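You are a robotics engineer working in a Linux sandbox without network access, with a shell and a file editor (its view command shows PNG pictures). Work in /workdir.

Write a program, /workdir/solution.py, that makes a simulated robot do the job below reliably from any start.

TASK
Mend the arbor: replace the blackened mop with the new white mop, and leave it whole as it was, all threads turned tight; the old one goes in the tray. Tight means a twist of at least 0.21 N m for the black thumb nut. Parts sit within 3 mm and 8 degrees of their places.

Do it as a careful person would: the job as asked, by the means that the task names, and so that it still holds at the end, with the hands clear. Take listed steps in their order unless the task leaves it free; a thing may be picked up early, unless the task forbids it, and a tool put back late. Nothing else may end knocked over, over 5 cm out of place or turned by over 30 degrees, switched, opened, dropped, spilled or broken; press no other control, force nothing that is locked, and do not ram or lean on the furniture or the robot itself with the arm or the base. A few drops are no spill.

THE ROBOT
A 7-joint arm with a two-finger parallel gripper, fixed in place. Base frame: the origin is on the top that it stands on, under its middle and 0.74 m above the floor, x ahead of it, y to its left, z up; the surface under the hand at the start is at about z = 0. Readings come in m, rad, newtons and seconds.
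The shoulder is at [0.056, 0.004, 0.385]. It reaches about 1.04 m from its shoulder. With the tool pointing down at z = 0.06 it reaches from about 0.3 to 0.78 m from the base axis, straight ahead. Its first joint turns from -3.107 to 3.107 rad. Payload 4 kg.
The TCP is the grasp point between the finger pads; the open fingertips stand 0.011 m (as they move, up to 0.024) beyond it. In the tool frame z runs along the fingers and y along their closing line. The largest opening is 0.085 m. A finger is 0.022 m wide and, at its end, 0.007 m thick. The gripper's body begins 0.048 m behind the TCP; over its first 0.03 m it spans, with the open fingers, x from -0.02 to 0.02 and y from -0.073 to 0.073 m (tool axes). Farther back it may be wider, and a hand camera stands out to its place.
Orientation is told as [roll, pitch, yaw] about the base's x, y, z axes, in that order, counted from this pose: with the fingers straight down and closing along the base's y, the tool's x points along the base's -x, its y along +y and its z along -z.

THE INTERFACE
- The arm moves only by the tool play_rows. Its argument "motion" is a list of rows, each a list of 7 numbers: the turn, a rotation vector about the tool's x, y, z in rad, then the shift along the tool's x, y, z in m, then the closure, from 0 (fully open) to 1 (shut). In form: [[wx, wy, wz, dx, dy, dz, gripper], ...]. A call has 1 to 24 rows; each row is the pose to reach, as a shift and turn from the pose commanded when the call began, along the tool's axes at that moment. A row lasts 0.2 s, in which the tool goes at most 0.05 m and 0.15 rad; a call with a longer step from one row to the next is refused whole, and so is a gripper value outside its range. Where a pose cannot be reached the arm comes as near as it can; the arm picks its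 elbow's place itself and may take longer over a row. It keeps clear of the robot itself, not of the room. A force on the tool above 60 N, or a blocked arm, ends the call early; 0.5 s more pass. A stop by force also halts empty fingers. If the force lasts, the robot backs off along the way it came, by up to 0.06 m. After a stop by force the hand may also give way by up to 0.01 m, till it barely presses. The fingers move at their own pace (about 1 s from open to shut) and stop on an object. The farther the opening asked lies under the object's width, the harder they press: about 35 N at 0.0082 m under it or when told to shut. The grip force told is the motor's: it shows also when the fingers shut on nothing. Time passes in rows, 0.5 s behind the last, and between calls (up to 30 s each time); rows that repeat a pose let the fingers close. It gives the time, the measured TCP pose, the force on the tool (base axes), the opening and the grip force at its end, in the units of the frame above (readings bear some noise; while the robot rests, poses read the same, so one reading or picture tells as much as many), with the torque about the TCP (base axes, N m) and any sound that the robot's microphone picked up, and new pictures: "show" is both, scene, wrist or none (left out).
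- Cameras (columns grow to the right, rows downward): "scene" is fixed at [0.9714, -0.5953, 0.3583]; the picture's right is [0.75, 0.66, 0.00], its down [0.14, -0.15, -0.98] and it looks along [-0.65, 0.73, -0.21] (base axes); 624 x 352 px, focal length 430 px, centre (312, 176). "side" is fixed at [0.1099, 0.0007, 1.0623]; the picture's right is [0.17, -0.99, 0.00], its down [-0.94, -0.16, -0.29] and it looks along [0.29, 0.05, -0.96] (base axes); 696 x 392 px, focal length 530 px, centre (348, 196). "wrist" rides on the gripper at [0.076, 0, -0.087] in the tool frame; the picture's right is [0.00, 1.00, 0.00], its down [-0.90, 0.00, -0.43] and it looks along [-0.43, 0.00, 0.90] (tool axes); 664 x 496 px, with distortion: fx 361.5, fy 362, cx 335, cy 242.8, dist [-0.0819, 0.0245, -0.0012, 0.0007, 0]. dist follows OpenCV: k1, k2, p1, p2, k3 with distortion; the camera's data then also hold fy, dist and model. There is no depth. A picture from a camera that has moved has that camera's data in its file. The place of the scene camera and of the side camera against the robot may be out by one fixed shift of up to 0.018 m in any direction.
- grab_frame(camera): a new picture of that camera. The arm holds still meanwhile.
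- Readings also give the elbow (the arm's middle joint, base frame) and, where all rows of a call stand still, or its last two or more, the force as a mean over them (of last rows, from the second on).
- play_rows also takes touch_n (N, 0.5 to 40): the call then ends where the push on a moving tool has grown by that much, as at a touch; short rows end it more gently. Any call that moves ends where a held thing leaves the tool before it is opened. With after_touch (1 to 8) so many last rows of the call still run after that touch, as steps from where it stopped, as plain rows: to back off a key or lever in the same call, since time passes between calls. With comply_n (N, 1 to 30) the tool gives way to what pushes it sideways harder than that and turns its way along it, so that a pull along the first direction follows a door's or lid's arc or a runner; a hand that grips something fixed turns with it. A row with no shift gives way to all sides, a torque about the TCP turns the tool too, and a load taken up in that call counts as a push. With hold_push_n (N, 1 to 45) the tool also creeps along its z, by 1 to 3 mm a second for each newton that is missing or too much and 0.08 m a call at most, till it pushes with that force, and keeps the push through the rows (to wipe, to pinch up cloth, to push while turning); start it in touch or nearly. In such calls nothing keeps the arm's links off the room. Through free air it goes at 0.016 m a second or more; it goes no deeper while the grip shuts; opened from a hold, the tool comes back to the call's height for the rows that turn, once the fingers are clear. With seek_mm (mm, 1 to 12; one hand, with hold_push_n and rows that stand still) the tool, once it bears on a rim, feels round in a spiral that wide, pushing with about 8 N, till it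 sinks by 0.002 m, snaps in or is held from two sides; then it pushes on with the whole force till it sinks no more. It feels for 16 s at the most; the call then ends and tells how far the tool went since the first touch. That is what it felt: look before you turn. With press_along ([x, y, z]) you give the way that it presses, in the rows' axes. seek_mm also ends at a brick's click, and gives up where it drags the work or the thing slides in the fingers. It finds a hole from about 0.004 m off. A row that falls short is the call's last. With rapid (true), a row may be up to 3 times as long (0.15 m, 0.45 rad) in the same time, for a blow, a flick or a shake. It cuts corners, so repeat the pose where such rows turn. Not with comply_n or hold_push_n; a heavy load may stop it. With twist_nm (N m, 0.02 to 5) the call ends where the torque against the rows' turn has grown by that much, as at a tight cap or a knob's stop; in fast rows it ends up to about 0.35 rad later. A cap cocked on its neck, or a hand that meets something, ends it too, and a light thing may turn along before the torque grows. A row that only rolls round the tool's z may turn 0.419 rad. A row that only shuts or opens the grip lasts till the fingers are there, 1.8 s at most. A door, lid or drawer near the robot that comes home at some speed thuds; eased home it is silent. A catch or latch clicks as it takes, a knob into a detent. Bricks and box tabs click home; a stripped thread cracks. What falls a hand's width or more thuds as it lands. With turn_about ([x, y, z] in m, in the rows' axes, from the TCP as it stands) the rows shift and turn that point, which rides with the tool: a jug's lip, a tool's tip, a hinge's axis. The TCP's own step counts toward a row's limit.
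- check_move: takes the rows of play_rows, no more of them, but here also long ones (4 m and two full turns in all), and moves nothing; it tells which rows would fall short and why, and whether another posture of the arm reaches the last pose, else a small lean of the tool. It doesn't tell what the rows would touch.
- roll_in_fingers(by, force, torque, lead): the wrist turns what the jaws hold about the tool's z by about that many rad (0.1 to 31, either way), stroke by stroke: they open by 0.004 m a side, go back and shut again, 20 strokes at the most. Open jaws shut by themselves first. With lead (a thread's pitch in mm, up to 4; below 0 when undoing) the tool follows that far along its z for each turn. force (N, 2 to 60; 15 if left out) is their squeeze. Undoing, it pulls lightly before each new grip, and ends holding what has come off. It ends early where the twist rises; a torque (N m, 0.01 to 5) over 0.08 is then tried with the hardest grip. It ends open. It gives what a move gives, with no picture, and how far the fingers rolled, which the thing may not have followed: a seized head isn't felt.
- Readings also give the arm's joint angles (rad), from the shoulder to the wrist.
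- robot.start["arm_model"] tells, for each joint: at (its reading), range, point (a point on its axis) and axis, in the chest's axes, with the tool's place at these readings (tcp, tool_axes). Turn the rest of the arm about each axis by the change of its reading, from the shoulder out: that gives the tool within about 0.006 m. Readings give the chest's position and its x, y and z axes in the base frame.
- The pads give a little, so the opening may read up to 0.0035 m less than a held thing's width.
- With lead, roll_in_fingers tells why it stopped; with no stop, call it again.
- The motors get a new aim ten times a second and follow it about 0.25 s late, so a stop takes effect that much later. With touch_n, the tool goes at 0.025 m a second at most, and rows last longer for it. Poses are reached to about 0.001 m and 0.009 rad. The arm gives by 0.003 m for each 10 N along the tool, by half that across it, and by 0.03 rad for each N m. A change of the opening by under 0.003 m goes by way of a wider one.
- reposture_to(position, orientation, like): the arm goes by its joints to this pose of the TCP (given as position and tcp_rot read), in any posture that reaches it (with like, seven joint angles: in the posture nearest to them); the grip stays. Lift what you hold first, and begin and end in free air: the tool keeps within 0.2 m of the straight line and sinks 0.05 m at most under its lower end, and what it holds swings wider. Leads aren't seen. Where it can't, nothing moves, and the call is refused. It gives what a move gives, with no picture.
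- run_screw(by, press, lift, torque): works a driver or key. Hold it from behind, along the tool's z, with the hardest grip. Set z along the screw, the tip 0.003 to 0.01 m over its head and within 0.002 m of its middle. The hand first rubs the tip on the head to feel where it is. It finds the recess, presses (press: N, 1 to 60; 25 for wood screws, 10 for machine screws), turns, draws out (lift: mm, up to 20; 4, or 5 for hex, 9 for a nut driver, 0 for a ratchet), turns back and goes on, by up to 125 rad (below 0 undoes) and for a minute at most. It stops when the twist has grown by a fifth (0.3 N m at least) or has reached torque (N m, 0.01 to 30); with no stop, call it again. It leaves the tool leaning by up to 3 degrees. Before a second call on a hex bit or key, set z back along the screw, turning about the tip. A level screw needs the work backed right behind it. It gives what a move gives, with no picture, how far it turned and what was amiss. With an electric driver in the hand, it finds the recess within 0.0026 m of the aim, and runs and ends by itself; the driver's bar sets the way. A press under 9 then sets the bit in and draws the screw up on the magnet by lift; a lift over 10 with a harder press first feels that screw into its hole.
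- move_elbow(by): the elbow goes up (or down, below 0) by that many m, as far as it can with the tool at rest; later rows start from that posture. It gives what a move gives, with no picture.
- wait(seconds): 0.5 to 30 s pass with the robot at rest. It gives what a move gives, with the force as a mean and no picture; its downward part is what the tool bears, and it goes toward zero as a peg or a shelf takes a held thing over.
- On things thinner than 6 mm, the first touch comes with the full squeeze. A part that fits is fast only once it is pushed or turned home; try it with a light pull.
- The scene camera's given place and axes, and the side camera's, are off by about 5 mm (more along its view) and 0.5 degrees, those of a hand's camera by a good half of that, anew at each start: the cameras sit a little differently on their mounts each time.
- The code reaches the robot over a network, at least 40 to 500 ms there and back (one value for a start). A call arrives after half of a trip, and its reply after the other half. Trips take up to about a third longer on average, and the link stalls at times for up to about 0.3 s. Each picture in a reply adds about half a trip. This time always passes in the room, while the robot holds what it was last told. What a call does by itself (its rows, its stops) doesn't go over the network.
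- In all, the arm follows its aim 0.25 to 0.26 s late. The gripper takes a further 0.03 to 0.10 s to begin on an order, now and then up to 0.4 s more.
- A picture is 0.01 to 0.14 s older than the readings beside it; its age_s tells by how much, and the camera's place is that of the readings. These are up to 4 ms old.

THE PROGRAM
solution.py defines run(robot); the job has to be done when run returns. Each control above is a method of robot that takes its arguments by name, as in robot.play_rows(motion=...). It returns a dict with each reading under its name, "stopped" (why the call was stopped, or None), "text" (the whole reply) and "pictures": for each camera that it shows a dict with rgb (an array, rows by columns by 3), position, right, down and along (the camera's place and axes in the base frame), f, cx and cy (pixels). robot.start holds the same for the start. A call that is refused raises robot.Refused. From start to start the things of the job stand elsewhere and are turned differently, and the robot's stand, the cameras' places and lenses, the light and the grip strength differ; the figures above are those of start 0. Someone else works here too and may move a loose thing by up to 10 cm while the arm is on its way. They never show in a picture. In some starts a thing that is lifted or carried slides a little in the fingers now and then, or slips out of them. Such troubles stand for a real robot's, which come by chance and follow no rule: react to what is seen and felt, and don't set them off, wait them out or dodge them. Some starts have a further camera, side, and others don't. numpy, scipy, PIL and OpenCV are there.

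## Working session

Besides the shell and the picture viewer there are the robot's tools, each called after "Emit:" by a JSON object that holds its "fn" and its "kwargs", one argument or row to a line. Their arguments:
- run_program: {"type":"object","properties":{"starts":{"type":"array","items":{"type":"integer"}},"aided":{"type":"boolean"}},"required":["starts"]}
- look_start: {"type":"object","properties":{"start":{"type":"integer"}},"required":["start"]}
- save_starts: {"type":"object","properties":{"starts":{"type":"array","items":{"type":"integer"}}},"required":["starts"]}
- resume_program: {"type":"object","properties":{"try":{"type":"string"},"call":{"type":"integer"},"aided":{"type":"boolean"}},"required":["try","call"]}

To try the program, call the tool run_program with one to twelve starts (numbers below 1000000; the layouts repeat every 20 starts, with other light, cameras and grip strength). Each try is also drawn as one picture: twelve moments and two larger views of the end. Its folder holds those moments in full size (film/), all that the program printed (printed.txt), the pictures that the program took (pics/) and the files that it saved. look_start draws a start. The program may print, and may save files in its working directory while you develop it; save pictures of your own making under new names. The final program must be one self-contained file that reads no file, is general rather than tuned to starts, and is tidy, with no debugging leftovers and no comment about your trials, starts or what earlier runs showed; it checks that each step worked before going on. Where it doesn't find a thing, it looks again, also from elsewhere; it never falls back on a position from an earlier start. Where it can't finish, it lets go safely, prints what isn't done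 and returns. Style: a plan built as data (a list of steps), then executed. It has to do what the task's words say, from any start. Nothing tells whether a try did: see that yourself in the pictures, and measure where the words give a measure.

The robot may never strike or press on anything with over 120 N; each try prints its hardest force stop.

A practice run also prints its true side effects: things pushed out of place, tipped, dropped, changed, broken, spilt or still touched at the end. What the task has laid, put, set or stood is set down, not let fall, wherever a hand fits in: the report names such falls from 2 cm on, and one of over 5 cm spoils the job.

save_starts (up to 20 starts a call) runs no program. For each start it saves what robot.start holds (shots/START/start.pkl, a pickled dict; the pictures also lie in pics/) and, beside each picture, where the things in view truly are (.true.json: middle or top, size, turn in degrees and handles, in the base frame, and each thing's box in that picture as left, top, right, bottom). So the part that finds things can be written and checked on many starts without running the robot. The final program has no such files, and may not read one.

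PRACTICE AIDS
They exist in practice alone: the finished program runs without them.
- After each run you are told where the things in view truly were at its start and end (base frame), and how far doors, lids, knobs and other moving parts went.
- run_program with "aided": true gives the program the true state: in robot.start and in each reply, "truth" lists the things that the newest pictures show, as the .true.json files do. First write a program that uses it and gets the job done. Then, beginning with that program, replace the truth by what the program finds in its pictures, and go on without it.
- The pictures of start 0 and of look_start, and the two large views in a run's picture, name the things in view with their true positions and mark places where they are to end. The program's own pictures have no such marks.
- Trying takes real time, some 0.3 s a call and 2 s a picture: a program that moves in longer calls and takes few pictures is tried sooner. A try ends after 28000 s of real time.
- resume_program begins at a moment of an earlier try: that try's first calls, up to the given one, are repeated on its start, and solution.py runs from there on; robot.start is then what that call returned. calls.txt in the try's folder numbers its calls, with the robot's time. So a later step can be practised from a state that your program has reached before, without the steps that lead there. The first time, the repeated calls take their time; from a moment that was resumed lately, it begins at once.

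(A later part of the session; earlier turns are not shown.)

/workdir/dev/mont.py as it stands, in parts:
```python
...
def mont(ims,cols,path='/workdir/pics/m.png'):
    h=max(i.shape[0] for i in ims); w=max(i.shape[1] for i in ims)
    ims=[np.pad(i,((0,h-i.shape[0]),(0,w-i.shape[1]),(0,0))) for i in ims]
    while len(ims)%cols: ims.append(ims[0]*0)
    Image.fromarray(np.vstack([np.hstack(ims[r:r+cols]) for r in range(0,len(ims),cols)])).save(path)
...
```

Emit:
{"fn": "run_program", "kwargs": {
  "starts": [20,21,22,23,24,25,26,27,28,29],
  "aided": true
}}

```text
start 20: the program ran to its end; ended at 26 s after 13 calls; force stops 0; side effects: none; picture: runs/008_start20/film.png
truly, at the start (base frame, m): arbor block middle [0.392, 0.18, 0.083], turned 30.0 degrees; yellow sisal mop middle [0.392, 0.18, 0.062], turned 30.0 degrees; brass spacer middle [0.392, 0.18, 0.078], turned 30.0 degrees; white mop middle [0.421, 0.053, 0.008], turned 167.0 degrees; brass spacer middle [0.392, 0.18, 0.112], turned 30.0 degrees; red felt mop middle [0.392, 0.18, 0.128], turned 30.0 degrees; steel flange middle [0.392, 0.18, 0.14], turned 30.0 degrees; black thumb nut middle [0.392, 0.18, 0.152], turned 30.0 degrees; blackened mop middle [0.392, 0.18, 0.095], turned 30.0 degrees; scrap top [0.608, 0.025, 0.004], turned -44.0 degrees; tray middle [0.608, 0.025, 0.013], turned -44.0 degrees
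truly, at the end (base frame, m): arbor block middle [0.392, 0.18, 0.083], turned 30.0 degrees; yellow sisal mop middle [0.392, 0.18, 0.062], turned 30.0 degrees; brass spacer middle [0.392, 0.18, 0.078], turned 30.0 degrees; white mop middle [0.421, 0.053, 0.008], turned 167.0 degrees; brass spacer middle [0.392, 0.18, 0.112], turned 30.0 degrees; red felt mop middle [0.392, 0.18, 0.128], turned 30.0 degrees; steel flange middle [0.392, 0.18, 0.14], turned 30.0 degrees; black thumb nut middle [0.392, 0.18, 0.152], turned 30.0 degrees; blackened mop middle [0.392, 0.18, 0.095], turned 30.0 degrees; scrap top [0.608, 0.025, 0.004], turned -44.0 degrees; arbor leaflet middle [0.214, 0.374, 0.133], turned 0.0 degrees; tray middle [0.608, 0.025, 0.013], turned -44.0 degrees

start 21: the program ran to its end; ended at 26 s after 13 calls; force stops 0; side effects: none; picture: runs/008_start21/film.png
truly, at the start (base frame, m): arbor block middle [0.646, 0.097, 0.083], turned 177.0 degrees; yellow sisal mop middle [0.646, 0.097, 0.062], turned 177.0 degrees; white mop middle [0.487, 0.064, 0.008], turned -157.0 degrees; brass spacer middle [0.646, 0.097, 0.112], turned 177.0 degrees; red felt mop middle [0.646, 0.097, 0.128], turned 177.0 degrees; steel flange middle [0.646, 0.097, 0.14], turned 177.0 degrees; black thumb nut middle [0.646, 0.097, 0.152], turned 177.0 degrees; blackened mop middle [0.646, 0.097, 0.095], turned 177.0 degrees; scrap top [0.413, 0.236, 0.004], turned 170.0 degrees; tray middle [0.413, 0.236, 0.013], turned 170.0 degrees
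truly, at the end (base frame, m): arbor block middle [0.646, 0.097, 0.083], turned 177.0 degrees; yellow sisal mop middle [0.646, 0.097, 0.062], turned 177.0 degrees; white mop middle [0.487, 0.064, 0.008], turned -157.0 degrees; brass spacer middle [0.646, 0.097, 0.112], turned 177.0 degrees; red felt mop middle [0.646, 0.097, 0.128], turned 177.0 degrees; steel flange middle [0.646, 0.097, 0.14], turned 177.0 degrees; black thumb nut middle [0.646, 0.097, 0.152], turned 177.0 degrees; blackened mop middle [0.646, 0.097, 0.095], turned 177.0 degrees; scrap top [0.413, 0.236, 0.004], turned 170.0 degrees; arbor leaflet middle [0.776, -0.152, 0.133], turned 161.0 degrees; tray middle [0.413, 0.236, 0.013], turned 170.0 degrees

start 22: the program ran to its end; ended at 25 s after 13 calls; force stops 0; side effects: none; picture: runs/008_start22/film.png
truly, at the start (base frame, m): arbor block middle [0.633, 0.14, 0.083], turned 60.0 degrees; yellow sisal mop middle [0.633, 0.14, 0.062], turned 60.0 degrees; brass spacer middle [0.633, 0.14, 0.078], turned 60.0 degrees; white mop middle [0.525, 0.0, 0.008], turned 116.0 degrees; brass spacer middle [0.633, 0.14, 0.112], turned 60.0 degrees; red felt mop middle [0.633, 0.14, 0.128], turned 60.0 degrees; steel flange middle [0.633, 0.14, 0.14], turned 60.0 degrees; black thumb nut middle [0.633, 0.14, 0.152], turned 60.0 degrees; blackened mop middle [0.633, 0.14, 0.095], turned 60.0 degrees; scrap top [0.834, 0.108, 0.004], turned 22.0 degrees
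truly, at the end (base frame, m): arbor block middle [0.633, 0.14, 0.083], turned 60.0 degrees; yellow sisal mop middle [0.633, 0.14, 0.062], turned 60.0 degrees; brass spacer middle [0.633, 0.14, 0.078], turned 60.0 degrees; white mop middle [0.525, 0.0, 0.008], turned 116.0 degrees; brass spacer middle [0.633, 0.14, 0.112], turned 60.0 degrees; red felt mop middle [0.633, 0.14, 0.128], turned 60.0 degrees; steel flange middle [0.633, 0.14, 0.14], turned 60.0 degrees; black thumb nut middle [0.633, 0.14, 0.152], turned 60.0 degrees; blackened mop middle [0.633, 0.14, 0.095], turned 60.0 degrees; scrap top [0.834, 0.108, 0.004], turned 22.0 degrees; tray middle [0.834, 0.108, 0.013], turned 22.0 degrees; arbor leaflet middle [0.282, 0.256, 0.133], turned -15.0 degrees

start 23: the program ran to its end; ended at 24 s after 13 calls; force stops 0; side effects: none; picture: runs/008_start23/film.png
truly, at the start (base frame, m): arbor block middle [0.441, 0.499, 0.083], turned 178.0 degrees; yellow sisal mop middle [0.441, 0.499, 0.062], turned 178.0 degrees; brass spacer middle [0.441, 0.499, 0.078], turned 178.0 degrees; white mop middle [0.288, 0.392, 0.008], turned 122.0 degrees; brass spacer middle [0.441, 0.499, 0.112], turned 178.0 degrees; red felt mop middle [0.441, 0.499, 0.128], turned 178.0 degrees; steel flange middle [0.441, 0.499, 0.14], turned 178.0 degrees; black thumb nut middle [0.441, 0.499, 0.152], turned 178.0 degrees; blackened mop middle [0.441, 0.499, 0.095], turned 178.0 degrees; scrap top [0.084, 0.31, 0.004], turned -139.0 degrees; tray middle [0.084, 0.31, 0.013], turned -139.0 degrees
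truly, at the end (base frame, m): arbor block middle [0.441, 0.499, 0.083], turned 178.0 degrees; yellow sisal mop middle [0.441, 0.499, 0.062], turned 178.0 degrees; brass spacer middle [0.441, 0.499, 0.078], turned 178.0 degrees; white mop middle [0.288, 0.392, 0.008], turned 122.0 degrees; brass spacer middle [0.441, 0.499, 0.112], turned 178.0 degrees; red felt mop middle [0.441, 0.499, 0.128], turned 178.0 degrees; steel flange middle [0.441, 0.499, 0.14], turned 178.0 degrees; black thumb nut middle [0.441, 0.499, 0.152], turned 178.0 degrees; blackened mop middle [0.441, 0.499, 0.095], turned 178.0 degrees; scrap top [0.084, 0.31, 0.004], turned -139.0 degrees; arbor leaflet middle [0.646, 0.367, 0.133], turned -128.0 degrees

start 24: the program ran to its end; ended at 24 s after 13 calls; force stops 0; side effects: none; picture: runs/008_start24/film.png
truly, at the start (base frame, m): arbor block middle [0.442, 0.299, 0.083], turned -28.0 degrees; yellow sisal mop middle [0.442, 0.299, 0.062], turned -28.0 degrees; brass spacer middle [0.442, 0.299, 0.078], turned -28.0 degrees; white mop middle [0.584, 0.281, 0.008], turned 13.0 degrees; brass spacer middle [0.442, 0.299, 0.112], turned -28.0 degrees; red felt mop middle [0.442, 0.299, 0.128], turned -28.0 degrees; steel flange middle [0.442, 0.299, 0.14], turned -28.0 degrees; black thumb nut middle [0.442, 0.299, 0.152], turned -28.0 degrees; blackened mop middle [0.442, 0.299, 0.095], turned -28.0 degrees; scrap top [0.661, 0.112, 0.004], turned -71.0 degrees; arbor leaflet middle [0.264, 0.55, 0.133], turned 2.0 degrees
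truly, at the end (base frame, m): arbor block middle [0.442, 0.299, 0.083], turned -28.0 degrees; yellow sisal mop middle [0.442, 0.299, 0.062], turned -28.0 degrees; brass spacer middle [0.442, 0.299, 0.078], turned -28.0 degrees; white mop middle [0.584, 0.281, 0.008], turned 13.0 degrees; brass spacer middle [0.442, 0.299, 0.112], turned -28.0 degrees; red felt mop middle [0.442, 0.299, 0.128], turned -28.0 degrees; steel flange middle [0.442, 0.299, 0.14], turned -28.0 degrees; black thumb nut middle [0.442, 0.299, 0.152], turned -28.0 degrees; blackened mop middle [0.442, 0.299, 0.095], turned -28.0 degrees; scrap top [0.661, 0.112, 0.004], turned -71.0 degrees; arbor leaflet middle [0.264, 0.55, 0.133], turned 2.0 degrees; tray middle [0.661, 0.112, 0.013], turned -71.0 degrees

start 25: the program ran to its end; ended at 31 s after 13 calls; force stops 0; side effects: none; picture: runs/008_start25/film.png
truly, at the start (base frame, m): arbor block middle [0.533, 0.033, 0.083], turned -68.0 degrees; steel flange middle [0.533, 0.033, 0.05], turned -68.0 degrees; yellow sisal mop middle [0.533, 0.033, 0.062], turned -68.0 degrees; brass spacer middle [0.533, 0.033, 0.078], turned -68.0 degrees; white mop middle [0.694, -0.025, 0.008], turned 17.0 degrees; brass spacer middle [0.533, 0.033, 0.112], turned -68.0 degrees; red felt mop middle [0.533, 0.033, 0.128], turned -68.0 degrees; steel flange middle [0.533, 0.033, 0.14], turned -68.0 degrees; black thumb nut middle [0.533, 0.033, 0.152], turned -68.0 degrees; blackened mop middle [0.533, 0.033, 0.095], turned -68.0 degrees; scrap top [0.828, -0.026, 0.004], turned -31.0 degrees; arbor leaflet middle [0.36, 0.265, 0.133], turned 10.0 degrees
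truly, at the end (base frame, m): arbor block middle [0.533, 0.033, 0.083], turned -68.0 degrees; steel flange middle [0.533, 0.033, 0.05], turned -68.0 degrees; yellow sisal mop middle [0.533, 0.033, 0.062], turned -68.0 degrees; brass spacer middle [0.533, 0.033, 0.078], turned -68.0 degrees; white mop middle [0.694, -0.025, 0.008], turned 17.0 degrees; brass spacer middle [0.533, 0.033, 0.112], turned -68.0 degrees; red felt mop middle [0.533, 0.033, 0.128], turned -68.0 degrees; steel flange middle [0.533, 0.033, 0.14], turned -68.0 degrees; black thumb nut middle [0.533, 0.033, 0.152], turned -68.0 degrees; blackened mop middle [0.533, 0.033, 0.095], turned -68.0 degrees; scrap top [0.828, -0.026, 0.004], turned -31.0 degrees; arbor leaflet middle [0.36, 0.265, 0.133], turned 10.0 degrees; tray middle [0.828, -0.026, 0.013], turned -31.0 degrees

start 26: the program ran to its end; ended at 26 s after 13 calls; force stops 0; side effects: none; picture: runs/008_start26/film.png
truly, at the start (base frame, m): arbor block middle [0.485, 0.028, 0.083], turned 43.0 degrees; yellow sisal mop middle [0.485, 0.028, 0.062], turned 43.0 degrees; brass spacer middle [0.485, 0.028, 0.078], turned 43.0 degrees; white mop middle [0.655, -0.067, 0.008], turned -112.0 degrees; brass spacer middle [0.485, 0.028, 0.112], turned 43.0 degrees; red felt mop middle [0.485, 0.028, 0.128], turned 43.0 degrees; steel flange middle [0.485, 0.028, 0.14], turned 43.0 degrees; black thumb nut middle [0.485, 0.028, 0.152], turned 43.0 degrees; blackened mop middle [0.485, 0.028, 0.095], turned 43.0 degrees; scrap top [0.851, -0.105, 0.004], turned -40.0 degrees
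truly, at the end (base frame, m): arbor block middle [0.485, 0.028, 0.083], turned 43.0 degrees; yellow sisal mop middle [0.485, 0.028, 0.062], turned 43.0 degrees; brass spacer middle [0.485, 0.028, 0.078], turned 43.0 degrees; white mop middle [0.655, -0.067, 0.008], turned -112.0 degrees; brass spacer middle [0.485, 0.028, 0.112], turned 43.0 degrees; red felt mop middle [0.485, 0.028, 0.128], turned 43.0 degrees; steel flange middle [0.485, 0.028, 0.14], turned 43.0 degrees; black thumb nut middle [0.485, 0.028, 0.152], turned 43.0 degrees; blackened mop middle [0.485, 0.028, 0.095], turned 43.0 degrees; scrap top [0.851, -0.105, 0.004], turned -40.0 degrees; arbor leaflet middle [0.385, 0.231, 0.133], turned 0.0 degrees; tray middle [0.851, -0.105, 0.013], turned -40.0 degrees

start 27: the program ran to its end; ended at 24 s after 13 calls; force stops 0; side effects: none; picture: runs/008_start27/film.png
truly, at the start (base frame, m): arbor block middle [0.593, 0.106, 0.083], turned 13.0 degrees; yellow sisal mop middle [0.593, 0.106, 0.062], turned 13.0 degrees; brass spacer middle [0.593, 0.106, 0.078], turned 13.0 degrees; white mop middle [0.576, -0.049, 0.008], turned -106.0 degrees; brass spacer middle [0.593, 0.106, 0.112], turned 13.0 degrees; red felt mop middle [0.593, 0.106, 0.128], turned 13.0 degrees; steel flange middle [0.593, 0.106, 0.14], turned 13.0 degrees; black thumb nut middle [0.593, 0.106, 0.152], turned 13.0 degrees; blackened mop middle [0.593, 0.106, 0.095], turned 13.0 degrees; scrap top [0.773, 0.03, 0.004], turned -8.0 degrees
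truly, at the end (base frame, m): arbor block middle [0.593, 0.106, 0.083], turned 13.0 degrees; yellow sisal mop middle [0.593, 0.106, 0.062], turned 13.0 degrees; brass spacer middle [0.593, 0.106, 0.078], turned 13.0 degrees; white mop middle [0.576, -0.049, 0.008], turned -106.0 degrees; brass spacer middle [0.593, 0.106, 0.112], turned 13.0 degrees; red felt mop middle [0.593, 0.106, 0.128], turned 13.0 degrees; steel flange middle [0.593, 0.106, 0.14], turned 13.0 degrees; black thumb nut middle [0.593, 0.106, 0.152], turned 13.0 degrees; blackened mop middle [0.593, 0.106, 0.095], turned 13.0 degrees; scrap top [0.773, 0.03, 0.004], turned -8.0 degrees; tray middle [0.773, 0.03, 0.013], turned -8.0 degrees

start 28: the program ran to its end; ended at 23 s after 13 calls; force stops 0; side effects: none; picture: runs/008_start28/film.png
truly, at the start (base frame, m): arbor block middle [0.434, -0.152, 0.083], turned -119.0 degrees; steel flange middle [0.434, -0.152, 0.05], turned -119.0 degrees; yellow sisal mop middle [0.434, -0.152, 0.062], turned -119.0 degrees; brass spacer middle [0.434, -0.152, 0.078], turned -119.0 degrees; white mop middle [0.514, -0.352, 0.008], turned 36.0 degrees; brass spacer middle [0.434, -0.152, 0.112], turned -119.0 degrees; red felt mop middle [0.434, -0.152, 0.128], turned -119.0 degrees; steel flange middle [0.434, -0.152, 0.14], turned -119.0 degrees; black thumb nut middle [0.434, -0.152, 0.152], turned -119.0 degrees; blackened mop middle [0.434, -0.152, 0.095], turned -119.0 degrees; scrap top [0.704, -0.311, 0.004], turned -68.0 degrees
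truly, at the end (base frame, m): arbor block middle [0.434, -0.152, 0.083], turned -119.0 degrees; steel flange middle [0.434, -0.152, 0.05], turned -119.0 degrees; yellow sisal mop middle [0.434, -0.152, 0.062], turned -119.0 degrees; brass spacer middle [0.434, -0.152, 0.078], turned -119.0 degrees; white mop middle [0.514, -0.352, 0.008], turned 36.0 degrees; brass spacer middle [0.434, -0.152, 0.112], turned -119.0 degrees; red felt mop middle [0.434, -0.152, 0.128], turned -119.0 degrees; steel flange middle [0.434, -0.152, 0.14], turned -119.0 degrees; black thumb nut middle [0.434, -0.152, 0.152], turned -119.0 degrees; blackened mop middle [0.434, -0.152, 0.095], turned -119.0 degrees; scrap top [0.704, -0.311, 0.004], turned -68.0 degrees; arbor leaflet middle [0.495, 0.124, 0.133], turned -43.0 degrees; tray middle [0.704, -0.311, 0.013], turned -68.0 degrees

start 29: the program ran to its end; ended at 27 s after 13 calls; force stops 0; side effects: none; picture: runs/008_start29/film.png
truly, at the start (base frame, m): arbor block middle [0.503, 0.343, 0.083], turned -24.0 degrees; yellow sisal mop middle [0.503, 0.343, 0.062], turned -24.0 degrees; white mop middle [0.574, 0.115, 0.008], turned -37.0 degrees; brass spacer middle [0.503, 0.343, 0.112], turned -24.0 degrees; red felt mop middle [0.503, 0.343, 0.128], turned -24.0 degrees; steel flange middle [0.503, 0.343, 0.14], turned -24.0 degrees; black thumb nut middle [0.503, 0.343, 0.152], turned -24.0 degrees; blackened mop middle [0.503, 0.343, 0.095], turned -24.0 degrees; scrap top [0.693, 0.339, 0.004], turned 8.0 degrees; arbor leaflet middle [0.319, 0.549, 0.133], turned 5.0 degrees
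truly, at the end (base frame, m): arbor block middle [0.503, 0.343, 0.083], turned -24.0 degrees; yellow sisal mop middle [0.503, 0.343, 0.062], turned -24.0 degrees; white mop middle [0.574, 0.115, 0.008], turned -37.0 degrees; brass spacer middle [0.503, 0.343, 0.112], turned -24.0 degrees; red felt mop middle [0.503, 0.343, 0.128], turned -24.0 degrees; steel flange middle [0.503, 0.343, 0.14], turned -24.0 degrees; black thumb nut middle [0.503, 0.343, 0.152], turned -24.0 degrees; blackened mop middle [0.503, 0.343, 0.095], turned -24.0 degrees; scrap top [0.693, 0.339, 0.004], turned 8.0 degrees; tray middle [0.693, 0.339, 0.013], turned 8.0 degrees; arbor leaflet middle [0.319, 0.549, 0.133], turned 5.0 degrees
```

Emit:
{"fn": "run_program", "kwargs": {
  "starts": [30,31,32,33,34,35,36,37,38,39],
  "aided": true
}}

```text
start 30: the program ran to its end; ended at 27 s after 13 calls; force stops 0; side effects: none; picture: runs/009_start30/film.png
truly, at the start (base frame, m): arbor block middle [0.43, 0.117, 0.083], turned 15.0 degrees; yellow sisal mop middle [0.43, 0.117, 0.062], turned 15.0 degrees; white mop middle [0.584, 0.007, 0.008], turned -158.0 degrees; red felt mop middle [0.43, 0.117, 0.128], turned 15.0 degrees; steel flange middle [0.43, 0.117, 0.14], turned 15.0 degrees; black thumb nut middle [0.43, 0.117, 0.152], turned 15.0 degrees; blackened mop middle [0.43, 0.117, 0.095], turned 15.0 degrees; scrap top [0.559, -0.14, 0.004], turned 76.0 degrees; arbor leaflet middle [0.156, 0.341, 0.133], turned 9.0 degrees
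truly, at the end (base frame, m): arbor block middle [0.43, 0.117, 0.083], turned 15.0 degrees; yellow sisal mop middle [0.43, 0.117, 0.062], turned 15.0 degrees; white mop middle [0.584, 0.007, 0.008], turned -158.0 degrees; red felt mop middle [0.43, 0.117, 0.128], turned 15.0 degrees; steel flange middle [0.43, 0.117, 0.14], turned 15.0 degrees; black thumb nut middle [0.43, 0.117, 0.152], turned 15.0 degrees; blackened mop middle [0.43, 0.117, 0.095], turned 15.0 degrees; scrap top [0.559, -0.14, 0.004], turned 76.0 degrees; tray middle [0.559, -0.14, 0.013], turned 76.0 degrees; arbor leaflet middle [0.156, 0.341, 0.133], turned 9.0 degrees

start 31: the program ran to its end; ended at 25 s after 13 calls; force stops 0; side effects: none; picture: runs/009_start31/film.png
truly, at the start (base frame, m): arbor block middle [0.618, 0.233, 0.083], turned -103.0 degrees; steel flange middle [0.618, 0.233, 0.05], turned -103.0 degrees; yellow sisal mop middle [0.618, 0.233, 0.062], turned -103.0 degrees; brass spacer middle [0.618, 0.233, 0.078], turned -103.0 degrees; white mop middle [0.547, -0.037, 0.008], turned 25.0 degrees; brass spacer middle [0.618, 0.233, 0.112], turned -103.0 degrees; red felt mop middle [0.618, 0.233, 0.128], turned -103.0 degrees; steel flange middle [0.618, 0.233, 0.14], turned -103.0 degrees; black thumb nut middle [0.618, 0.233, 0.152], turned -103.0 degrees; blackened mop middle [0.618, 0.233, 0.095], turned -103.0 degrees; scrap top [0.424, 0.15, 0.004], turned 37.0 degrees
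truly, at the end (base frame, m): arbor block middle [0.618, 0.233, 0.083], turned -103.0 degrees; steel flange middle [0.618, 0.233, 0.05], turned -103.0 degrees; yellow sisal mop middle [0.618, 0.233, 0.062], turned -103.0 degrees; brass spacer middle [0.618, 0.233, 0.078], turned -103.0 degrees; white mop middle [0.547, -0.037, 0.008], turned 25.0 degrees; brass spacer middle [0.618, 0.233, 0.112], turned -103.0 degrees; red felt mop middle [0.618, 0.233, 0.128], turned -103.0 degrees; steel flange middle [0.618, 0.233, 0.14], turned -103.0 degrees; black thumb nut middle [0.618, 0.233, 0.152], turned -103.0 degrees; blackened mop middle [0.618, 0.233, 0.095], turned -103.0 degrees; scrap top [0.424, 0.15, 0.004], turned 37.0 degrees; arbor leaflet middle [0.813, 0.111, 0.133], turned -136.0 degrees; tray middle [0.424, 0.15, 0.013], turned 37.0 degrees

start 32: the program ran to its end; ended at 23 s after 13 calls; force stops 0; side effects: none; picture: runs/009_start32/film.png
truly, at the start (base frame, m): arbor block middle [0.372, 0.268, 0.083], turned 22.0 degrees; yellow sisal mop middle [0.372, 0.268, 0.062], turned 22.0 degrees; brass spacer middle [0.372, 0.268, 0.078], turned 22.0 degrees; white mop middle [0.314, 0.402, 0.008], turned 37.0 degrees; brass spacer middle [0.372, 0.268, 0.112], turned 22.0 degrees; red felt mop middle [0.372, 0.268, 0.128], turned 22.0 degrees; steel flange middle [0.372, 0.268, 0.14], turned 22.0 degrees; black thumb nut middle [0.372, 0.268, 0.152], turned 22.0 degrees; blackened mop middle [0.372, 0.268, 0.095], turned 22.0 degrees; scrap top [0.563, 0.584, 0.004], turned 34.0 degrees
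truly, at the end (base frame, m): arbor block middle [0.372, 0.268, 0.083], turned 22.0 degrees; yellow sisal mop middle [0.372, 0.268, 0.062], turned 22.0 degrees; brass spacer middle [0.372, 0.268, 0.078], turned 22.0 degrees; white mop middle [0.314, 0.402, 0.008], turned 37.0 degrees; brass spacer middle [0.372, 0.268, 0.112], turned 22.0 degrees; red felt mop middle [0.372, 0.268, 0.128], turned 22.0 degrees; steel flange middle [0.372, 0.268, 0.14], turned 22.0 degrees; black thumb nut middle [0.372, 0.268, 0.152], turned 22.0 degrees; blackened mop middle [0.372, 0.268, 0.095], turned 22.0 degrees; scrap top [0.563, 0.584, 0.004], turned 34.0 degrees; tray middle [0.563, 0.584, 0.013], turned 34.0 degrees

start 33: the program ran to its end; ended at 27 s after 13 calls; force stops 0; side effects: none; picture: runs/009_start33/film.png
truly, at the start (base frame, m): arbor block middle [0.535, 0.352, 0.083], turned -178.0 degrees; yellow sisal mop middle [0.535, 0.352, 0.062], turned -178.0 degrees; brass spacer middle [0.535, 0.352, 0.078], turned -178.0 degrees; white mop middle [0.5, 0.116, 0.008], turned -71.0 degrees; brass spacer middle [0.535, 0.352, 0.112], turned -178.0 degrees; red felt mop middle [0.535, 0.352, 0.128], turned -178.0 degrees; steel flange middle [0.535, 0.352, 0.14], turned -178.0 degrees; black thumb nut middle [0.535, 0.352, 0.152], turned -178.0 degrees; blackened mop middle [0.535, 0.352, 0.095], turned -178.0 degrees; scrap top [0.405, 0.236, 0.004], turned 119.0 degrees; tray middle [0.405, 0.236, 0.013], turned 119.0 degrees
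truly, at the end (base frame, m): arbor block middle [0.535, 0.352, 0.083], turned -178.0 degrees; yellow sisal mop middle [0.535, 0.352, 0.062], turned -178.0 degrees; brass spacer middle [0.535, 0.352, 0.078], turned -178.0 degrees; white mop middle [0.5, 0.116, 0.008], turned -71.0 degrees; brass spacer middle [0.535, 0.352, 0.112], turned -178.0 degrees; red felt mop middle [0.535, 0.352, 0.128], turned -178.0 degrees; steel flange middle [0.535, 0.352, 0.14], turned -178.0 degrees; black thumb nut middle [0.535, 0.352, 0.152], turned -178.0 degrees; blackened mop middle [0.535, 0.352, 0.095], turned -178.0 degrees; scrap top [0.405, 0.236, 0.004], turned 119.0 degrees; tray middle [0.405, 0.236, 0.013], turned 119.0 degrees; arbor leaflet middle [0.811, 0.238, 0.133], turned -139.0 degrees

start 34: the program ran to its end; ended at 26 s after 13 calls; force stops 0; side effects: none; picture: runs/009_start34/film.png
truly, at the start (base frame, m): arbor block middle [0.521, 0.097, 0.083], turned 28.0 degrees; yellow sisal mop middle [0.521, 0.097, 0.062], turned 28.0 degrees; white mop middle [0.636, -0.13, 0.008], turned -20.0 degrees; brass spacer middle [0.521, 0.097, 0.112], turned 28.0 degrees; red felt mop middle [0.521, 0.097, 0.128], turned 28.0 degrees; steel flange middle [0.521, 0.097, 0.14], turned 28.0 degrees; black thumb nut middle [0.521, 0.097, 0.152], turned 28.0 degrees; blackened mop middle [0.521, 0.097, 0.095], turned 28.0 degrees; scrap top [0.718, 0.054, 0.004], turned 155.0 degrees; arbor leaflet middle [0.262, 0.304, 0.133], turned -4.0 degrees
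truly, at the end (base frame, m): arbor block middle [0.521, 0.097, 0.083], turned 28.0 degrees; yellow sisal mop middle [0.521, 0.097, 0.062], turned 28.0 degrees; white mop middle [0.636, -0.13, 0.008], turned -20.0 degrees; brass spacer middle [0.521, 0.097, 0.112], turned 28.0 degrees; red felt mop middle [0.521, 0.097, 0.128], turned 28.0 degrees; steel flange middle [0.521, 0.097, 0.14], turned 28.0 degrees; black thumb nut middle [0.521, 0.097, 0.152], turned 28.0 degrees; blackened mop middle [0.521, 0.097, 0.095], turned 28.0 degrees; scrap top [0.718, 0.054, 0.004], turned 155.0 degrees; tray middle [0.718, 0.054, 0.013], turned 155.0 degrees; arbor leaflet middle [0.262, 0.304, 0.133], turned -4.0 degrees

start 35: the program ran to its end; ended at 28 s after 13 calls; force stops 0; side effects: none; picture: runs/009_start35/film.png
truly, at the start (base frame, m): arbor block middle [0.619, 0.292, 0.083], turned -20.0 degrees; yellow sisal mop middle [0.619, 0.292, 0.062], turned -20.0 degrees; brass spacer middle [0.619, 0.292, 0.078], turned -20.0 degrees; white mop middle [0.683, 0.062, 0.008], turned 136.0 degrees; brass spacer middle [0.619, 0.292, 0.112], turned -20.0 degrees; red felt mop middle [0.619, 0.292, 0.128], turned -20.0 degrees; steel flange middle [0.619, 0.292, 0.14], turned -20.0 degrees; black thumb nut middle [0.619, 0.292, 0.152], turned -20.0 degrees; blackened mop middle [0.619, 0.292, 0.095], turned -20.0 degrees; scrap top [0.83, 0.196, 0.004], turned -18.0 degrees; arbor leaflet middle [0.299, 0.394, 0.133], turned 13.0 degrees
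truly, at the end (base frame, m): arbor block middle [0.619, 0.292, 0.083], turned -20.0 degrees; yellow sisal mop middle [0.619, 0.292, 0.062], turned -20.0 degrees; brass spacer middle [0.619, 0.292, 0.078], turned -20.0 degrees; white mop middle [0.683, 0.062, 0.008], turned 136.0 degrees; brass spacer middle [0.619, 0.292, 0.112], turned -20.0 degrees; red felt mop middle [0.619, 0.292, 0.128], turned -20.0 degrees; steel flange middle [0.619, 0.292, 0.14], turned -20.0 degrees; black thumb nut middle [0.619, 0.292, 0.152], turned -20.0 degrees; blackened mop middle [0.619, 0.292, 0.095], turned -20.0 degrees; scrap top [0.83, 0.196, 0.004], turned -18.0 degrees; tray middle [0.83, 0.196, 0.013], turned -18.0 degrees; arbor leaflet middle [0.299, 0.394, 0.133], turned 13.0 degrees

start 36: the program ran to its end; ended at 26 s after 13 calls; force stops 0; side effects: none; picture: runs/009_start36/film.png
truly, at the start (base frame, m): arbor block middle [0.452, 0.056, 0.083], turned 41.0 degrees; yellow sisal mop middle [0.452, 0.056, 0.062], turned 41.0 degrees; white mop middle [0.419, 0.194, 0.008], turned -3.0 degrees; red felt mop middle [0.452, 0.056, 0.128], turned 41.0 degrees; steel flange middle [0.452, 0.056, 0.14], turned 41.0 degrees; black thumb nut middle [0.452, 0.056, 0.152], turned 41.0 degrees; blackened mop middle [0.452, 0.056, 0.095], turned 41.0 degrees; scrap top [0.727, 0.084, 0.004], turned -11.0 degrees
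truly, at the end (base frame, m): arbor block middle [0.452, 0.056, 0.083], turned 41.0 degrees; yellow sisal mop middle [0.452, 0.056, 0.062], turned 41.0 degrees; white mop middle [0.419, 0.194, 0.008], turned -3.0 degrees; red felt mop middle [0.452, 0.056, 0.128], turned 41.0 degrees; steel flange middle [0.452, 0.056, 0.14], turned 41.0 degrees; black thumb nut middle [0.452, 0.056, 0.152], turned 41.0 degrees; blackened mop middle [0.452, 0.056, 0.095], turned 41.0 degrees; scrap top [0.727, 0.084, 0.004], turned -11.0 degrees; tray middle [0.727, 0.084, 0.013], turned -11.0 degrees; arbor leaflet middle [0.266, 0.375, 0.133], turned 11.0 degrees

start 37: the program ran to its end; ended at 26 s after 13 calls; force stops 0; side effects: none; picture: runs/009_start37/film.png
truly, at the start (base frame, m): arbor block middle [0.498, 0.321, 0.083], turned 21.0 degrees; steel flange middle [0.498, 0.321, 0.05], turned 21.0 degrees; yellow sisal mop middle [0.498, 0.321, 0.062], turned 21.0 degrees; brass spacer middle [0.498, 0.321, 0.078], turned 21.0 degrees; white mop middle [0.491, 0.126, 0.008], turned 134.0 degrees; brass spacer middle [0.498, 0.321, 0.112], turned 21.0 degrees; red felt mop middle [0.498, 0.321, 0.128], turned 21.0 degrees; steel flange middle [0.498, 0.321, 0.14], turned 21.0 degrees; black thumb nut middle [0.498, 0.321, 0.152], turned 21.0 degrees; blackened mop middle [0.498, 0.321, 0.095], turned 21.0 degrees; scrap top [0.537, -0.017, 0.004], turned 32.0 degrees; tray middle [0.537, -0.017, 0.013], turned 32.0 degrees
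truly, at the end (base frame, m): arbor block middle [0.498, 0.321, 0.083], turned 21.0 degrees; steel flange middle [0.498, 0.321, 0.05], turned 21.0 degrees; yellow sisal mop middle [0.498, 0.321, 0.062], turned 21.0 degrees; brass spacer middle [0.498, 0.321, 0.078], turned 21.0 degrees; white mop middle [0.491, 0.126, 0.008], turned 134.0 degrees; brass spacer middle [0.498, 0.321, 0.112], turned 21.0 degrees; red felt mop middle [0.498, 0.321, 0.128], turned 21.0 degrees; steel flange middle [0.498, 0.321, 0.14], turned 21.0 degrees; black thumb nut middle [0.498, 0.321, 0.152], turned 21.0 degrees; blackened mop middle [0.498, 0.321, 0.095], turned 21.0 degrees; scrap top [0.537, -0.017, 0.004], turned 32.0 degrees; arbor leaflet middle [0.151, 0.328, 0.133], turned 1.0 degrees; tray middle [0.537, -0.017, 0.013], turned 32.0 degrees

start 38: the program ran to its end; ended at 24 s after 13 calls; force stops 0; side effects: none; picture: runs/009_start38/film.png
truly, at the start (base frame, m): arbor block middle [0.35, 0.284, 0.083], turned 53.0 degrees; yellow sisal mop middle [0.35, 0.284, 0.062], turned 53.0 degrees; white mop middle [0.209, 0.362, 0.008], turned -127.0 degrees; red felt mop middle [0.35, 0.284, 0.128], turned 53.0 degrees; steel flange middle [0.35, 0.284, 0.14], turned 53.0 degrees; black thumb nut middle [0.35, 0.284, 0.152], turned 53.0 degrees; blackened mop middle [0.35, 0.284, 0.095], turned 53.0 degrees; scrap top [0.345, 0.499, 0.004], turned -121.0 degrees; arbor leaflet middle [-0.01, 0.492, 0.133], turned 40.0 degrees
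truly, at the end (base frame, m): arbor block middle [0.35, 0.284, 0.083], turned 53.0 degrees; yellow sisal mop middle [0.35, 0.284, 0.062], turned 53.0 degrees; white mop middle [0.209, 0.362, 0.008], turned -127.0 degrees; red felt mop middle [0.35, 0.284, 0.128], turned 53.0 degrees; steel flange middle [0.35, 0.284, 0.14], turned 53.0 degrees; black thumb nut middle [0.35, 0.284, 0.152], turned 53.0 degrees; blackened mop middle [0.35, 0.284, 0.095], turned 53.0 degrees; scrap top [0.345, 0.499, 0.004], turned -121.0 degrees; tray middle [0.345, 0.499, 0.013], turned -121.0 degrees; arbor leaflet middle [-0.01, 0.492, 0.133], turned 40.0 degrees

start 39: the program ran to its end; ended at 24 s after 13 calls; force stops 0; side effects: none; picture: runs/009_start39/film.png
truly, at the start (base frame, m): arbor block middle [0.674, -0.091, 0.083], turned 159.0 degrees; yellow sisal mop middle [0.674, -0.091, 0.062], turned 159.0 degrees; white mop middle [0.371, 0.099, 0.008], turned -134.0 degrees; brass spacer middle [0.674, -0.091, 0.112], turned 159.0 degrees; red felt mop middle [0.674, -0.091, 0.128], turned 159.0 degrees; steel flange middle [0.674, -0.091, 0.14], turned 159.0 degrees; black thumb nut middle [0.674, -0.091, 0.152], turned 159.0 degrees; blackened mop middle [0.674, -0.091, 0.095], turned 159.0 degrees; scrap top [0.348, -0.095, 0.004], turned 169.0 degrees; tray middle [0.348, -0.095, 0.013], turned 169.0 degrees
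truly, at the end (base frame, m): arbor block middle [0.674, -0.091, 0.083], turned 159.0 degrees; yellow sisal mop middle [0.674, -0.091, 0.062], turned 159.0 degrees; white mop middle [0.371, 0.099, 0.008], turned -134.0 degrees; brass spacer middle [0.674, -0.091, 0.112], turned 159.0 degrees; red felt mop middle [0.674, -0.091, 0.128], turned 159.0 degrees; steel flange middle [0.674, -0.091, 0.14], turned 159.0 degrees; black thumb nut middle [0.674, -0.091, 0.152], turned 159.0 degrees; blackened mop middle [0.674, -0.091, 0.095], turned 159.0 degrees; scrap top [0.348, -0.095, 0.004], turned 169.0 degrees; arbor leaflet middle [0.807, -0.295, 0.133], turned -175.0 degrees; tray middle [0.348, -0.095, 0.013], turned 169.0 degrees
```

```bash
cd /workdir
cat > dev/data.py <<'EOF'
import pickle,glob,numpy as np
LEAF={0:(.214,.374,0),1:(.776,-.152,161),2:(.282,.256,-15),3:(.646,.367,-128),4:(.264,.55,2),5:(.36,.265,10),6:(.385,.231,0),8:(.495,.124,-43),9:(.319,.549,5),10:(.156,.341,9),11:(.813,.111,-136),13:(.811,.238,-139),14:(.262,.304,-4),15:(.299,.394,13),16:(.266,.375,11),17:(.151,.328,1),18:(-.01,.492,40),19:(.807,-.295,-175)}
def raw(i): return pickle.load(open(glob.glob('/workdir/runs/00[89]_start%d/log.pkl'%(20+i))[0],'rb'))
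def load(i):
    D={}
    for n,o,l in raw(i):
        D[n]=(o['pictures']['wrist'],l or o)
        if n=='start': D['scene']=(o['pictures']['scene'],o)
    return D
def true(i):
    T={}
    for n,o,l in raw(i):
        for t in o['truth']:
            k={'arbor block':'arbor','white mop':'white','scrap':'tray','arbor leaflet':'leaflet'}.get(t['name'])
            if k: T[k]=tuple(t.get('centre',t.get('top'))[:2])+(t['yaw'],)
    if 'leaflet' not in T and i in LEAF: T['leaflet']=LEAF[i]
    return T
TRUE=pickle.load(open('/workdir/dev/true.pkl','rb')) if glob.glob('/workdir/dev/true.pkl') else None
EOF
python3 -c "
import sys; sys.path.insert(0,'dev')
from data import *; from mont import *
T=[true(i) for i in range(20)]; pickle.dump(T,open('dev/true.pkl','wb'))
for i,t in enumerate(T):
    if 'leaflet' not in t: print(i,'no leaflet'); continue
    x,y,a=t['leaflet']; a=np.radians(a); Rm=np.array([[np.cos(a),np.sin(a)],[-np.sin(a),np.cos(a)]])
    print(i,{k:np.round(Rm@(np.array(t[k][:2])-[x,y]),2).tolist() for k in ('arbor','white','tray')},'base',np.round(Rm@(-np.array([x,y])),2))
ims=[]
for i in (1,7,12,13,19,2):
    D=load(i); ims+=[lab(cv2.resize(D[k][0]['rgb'],None,fx=.7,fy=.7,interpolation=cv2.INTER_AREA),(i,k)) for k in ('s0','s1','s2','c1')]
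mont(ims[:20],4)
"
```

```text
0 {'arbor': [0.18, -0.19], 'white': [0.21, -0.32], 'tray': [0.39, -0.35]} base [-0.21 -0.37]
1 {'arbor': [0.2, -0.19], 'white': [0.34, -0.11], 'tray': [0.47, -0.25]} base [0.78 0.11]
2 {'arbor': [0.37, -0.02], 'white': [0.3, -0.18], 'tray': [0.57, -0.0]} base [-0.21 -0.32]
3 {'arbor': [0.02, -0.24], 'white': [0.2, -0.3], 'tray': [0.39, -0.41]} base [ 0.69 -0.28]
4 {'arbor': [0.17, -0.26], 'white': [0.31, -0.28], 'tray': [0.38, -0.45]} base [-0.28 -0.54]
5 {'arbor': [0.13, -0.26], 'white': [0.28, -0.34], 'tray': [0.41, -0.37]} base [-0.4 -0.2]
6 {'arbor': [0.1, -0.2], 'white': [0.27, -0.3], 'tray': [0.47, -0.34]} base [-0.38 -0.23]
7 no leaflet
8 {'arbor': [0.14, -0.24], 'white': [0.34, -0.34], 'tray': [0.45, -0.18]} base [-0.28 -0.43]
9 {'arbor': [0.17, -0.22], 'white': [0.22, -0.45], 'tray': [0.35, -0.24]} base [-0.37 -0.52]
10 {'arbor': [0.24, -0.26], 'white': [0.37, -0.4], 'tray': [0.32, -0.54]} base [-0.21 -0.31]
11 {'arbor': [0.06, -0.22], 'white': [0.29, -0.08], 'tray': [0.25, -0.3]} base [ 0.66 -0.48]
12 no leaflet
13 {'arbor': [0.13, -0.27], 'white': [0.31, -0.11], 'tray': [0.31, -0.26]} base [ 0.77 -0.35]
14 {'arbor': [0.27, -0.19], 'white': [0.4, -0.41], 'tray': [0.47, -0.22]} base [-0.24 -0.32]
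15 {'arbor': [0.29, -0.17], 'white': [0.3, -0.41], 'tray': [0.47, -0.31]} base [-0.38 -0.32]
16 {'arbor': [0.12, -0.35], 'white': [0.12, -0.21], 'tray': [0.4, -0.37]} base [-0.33 -0.32]
17 {'arbor': [0.35, -0.01], 'white': [0.34, -0.21], 'tray': [0.38, -0.35]} base [-0.16 -0.33]
18 {'arbor': [0.14, -0.39], 'white': [0.08, -0.24], 'tray': [0.28, -0.22]} base [-0.31 -0.38]
19 {'arbor': [0.11, -0.21], 'white': [0.4, -0.43], 'tray': [0.44, -0.24]} base [ 0.78 -0.36]
```

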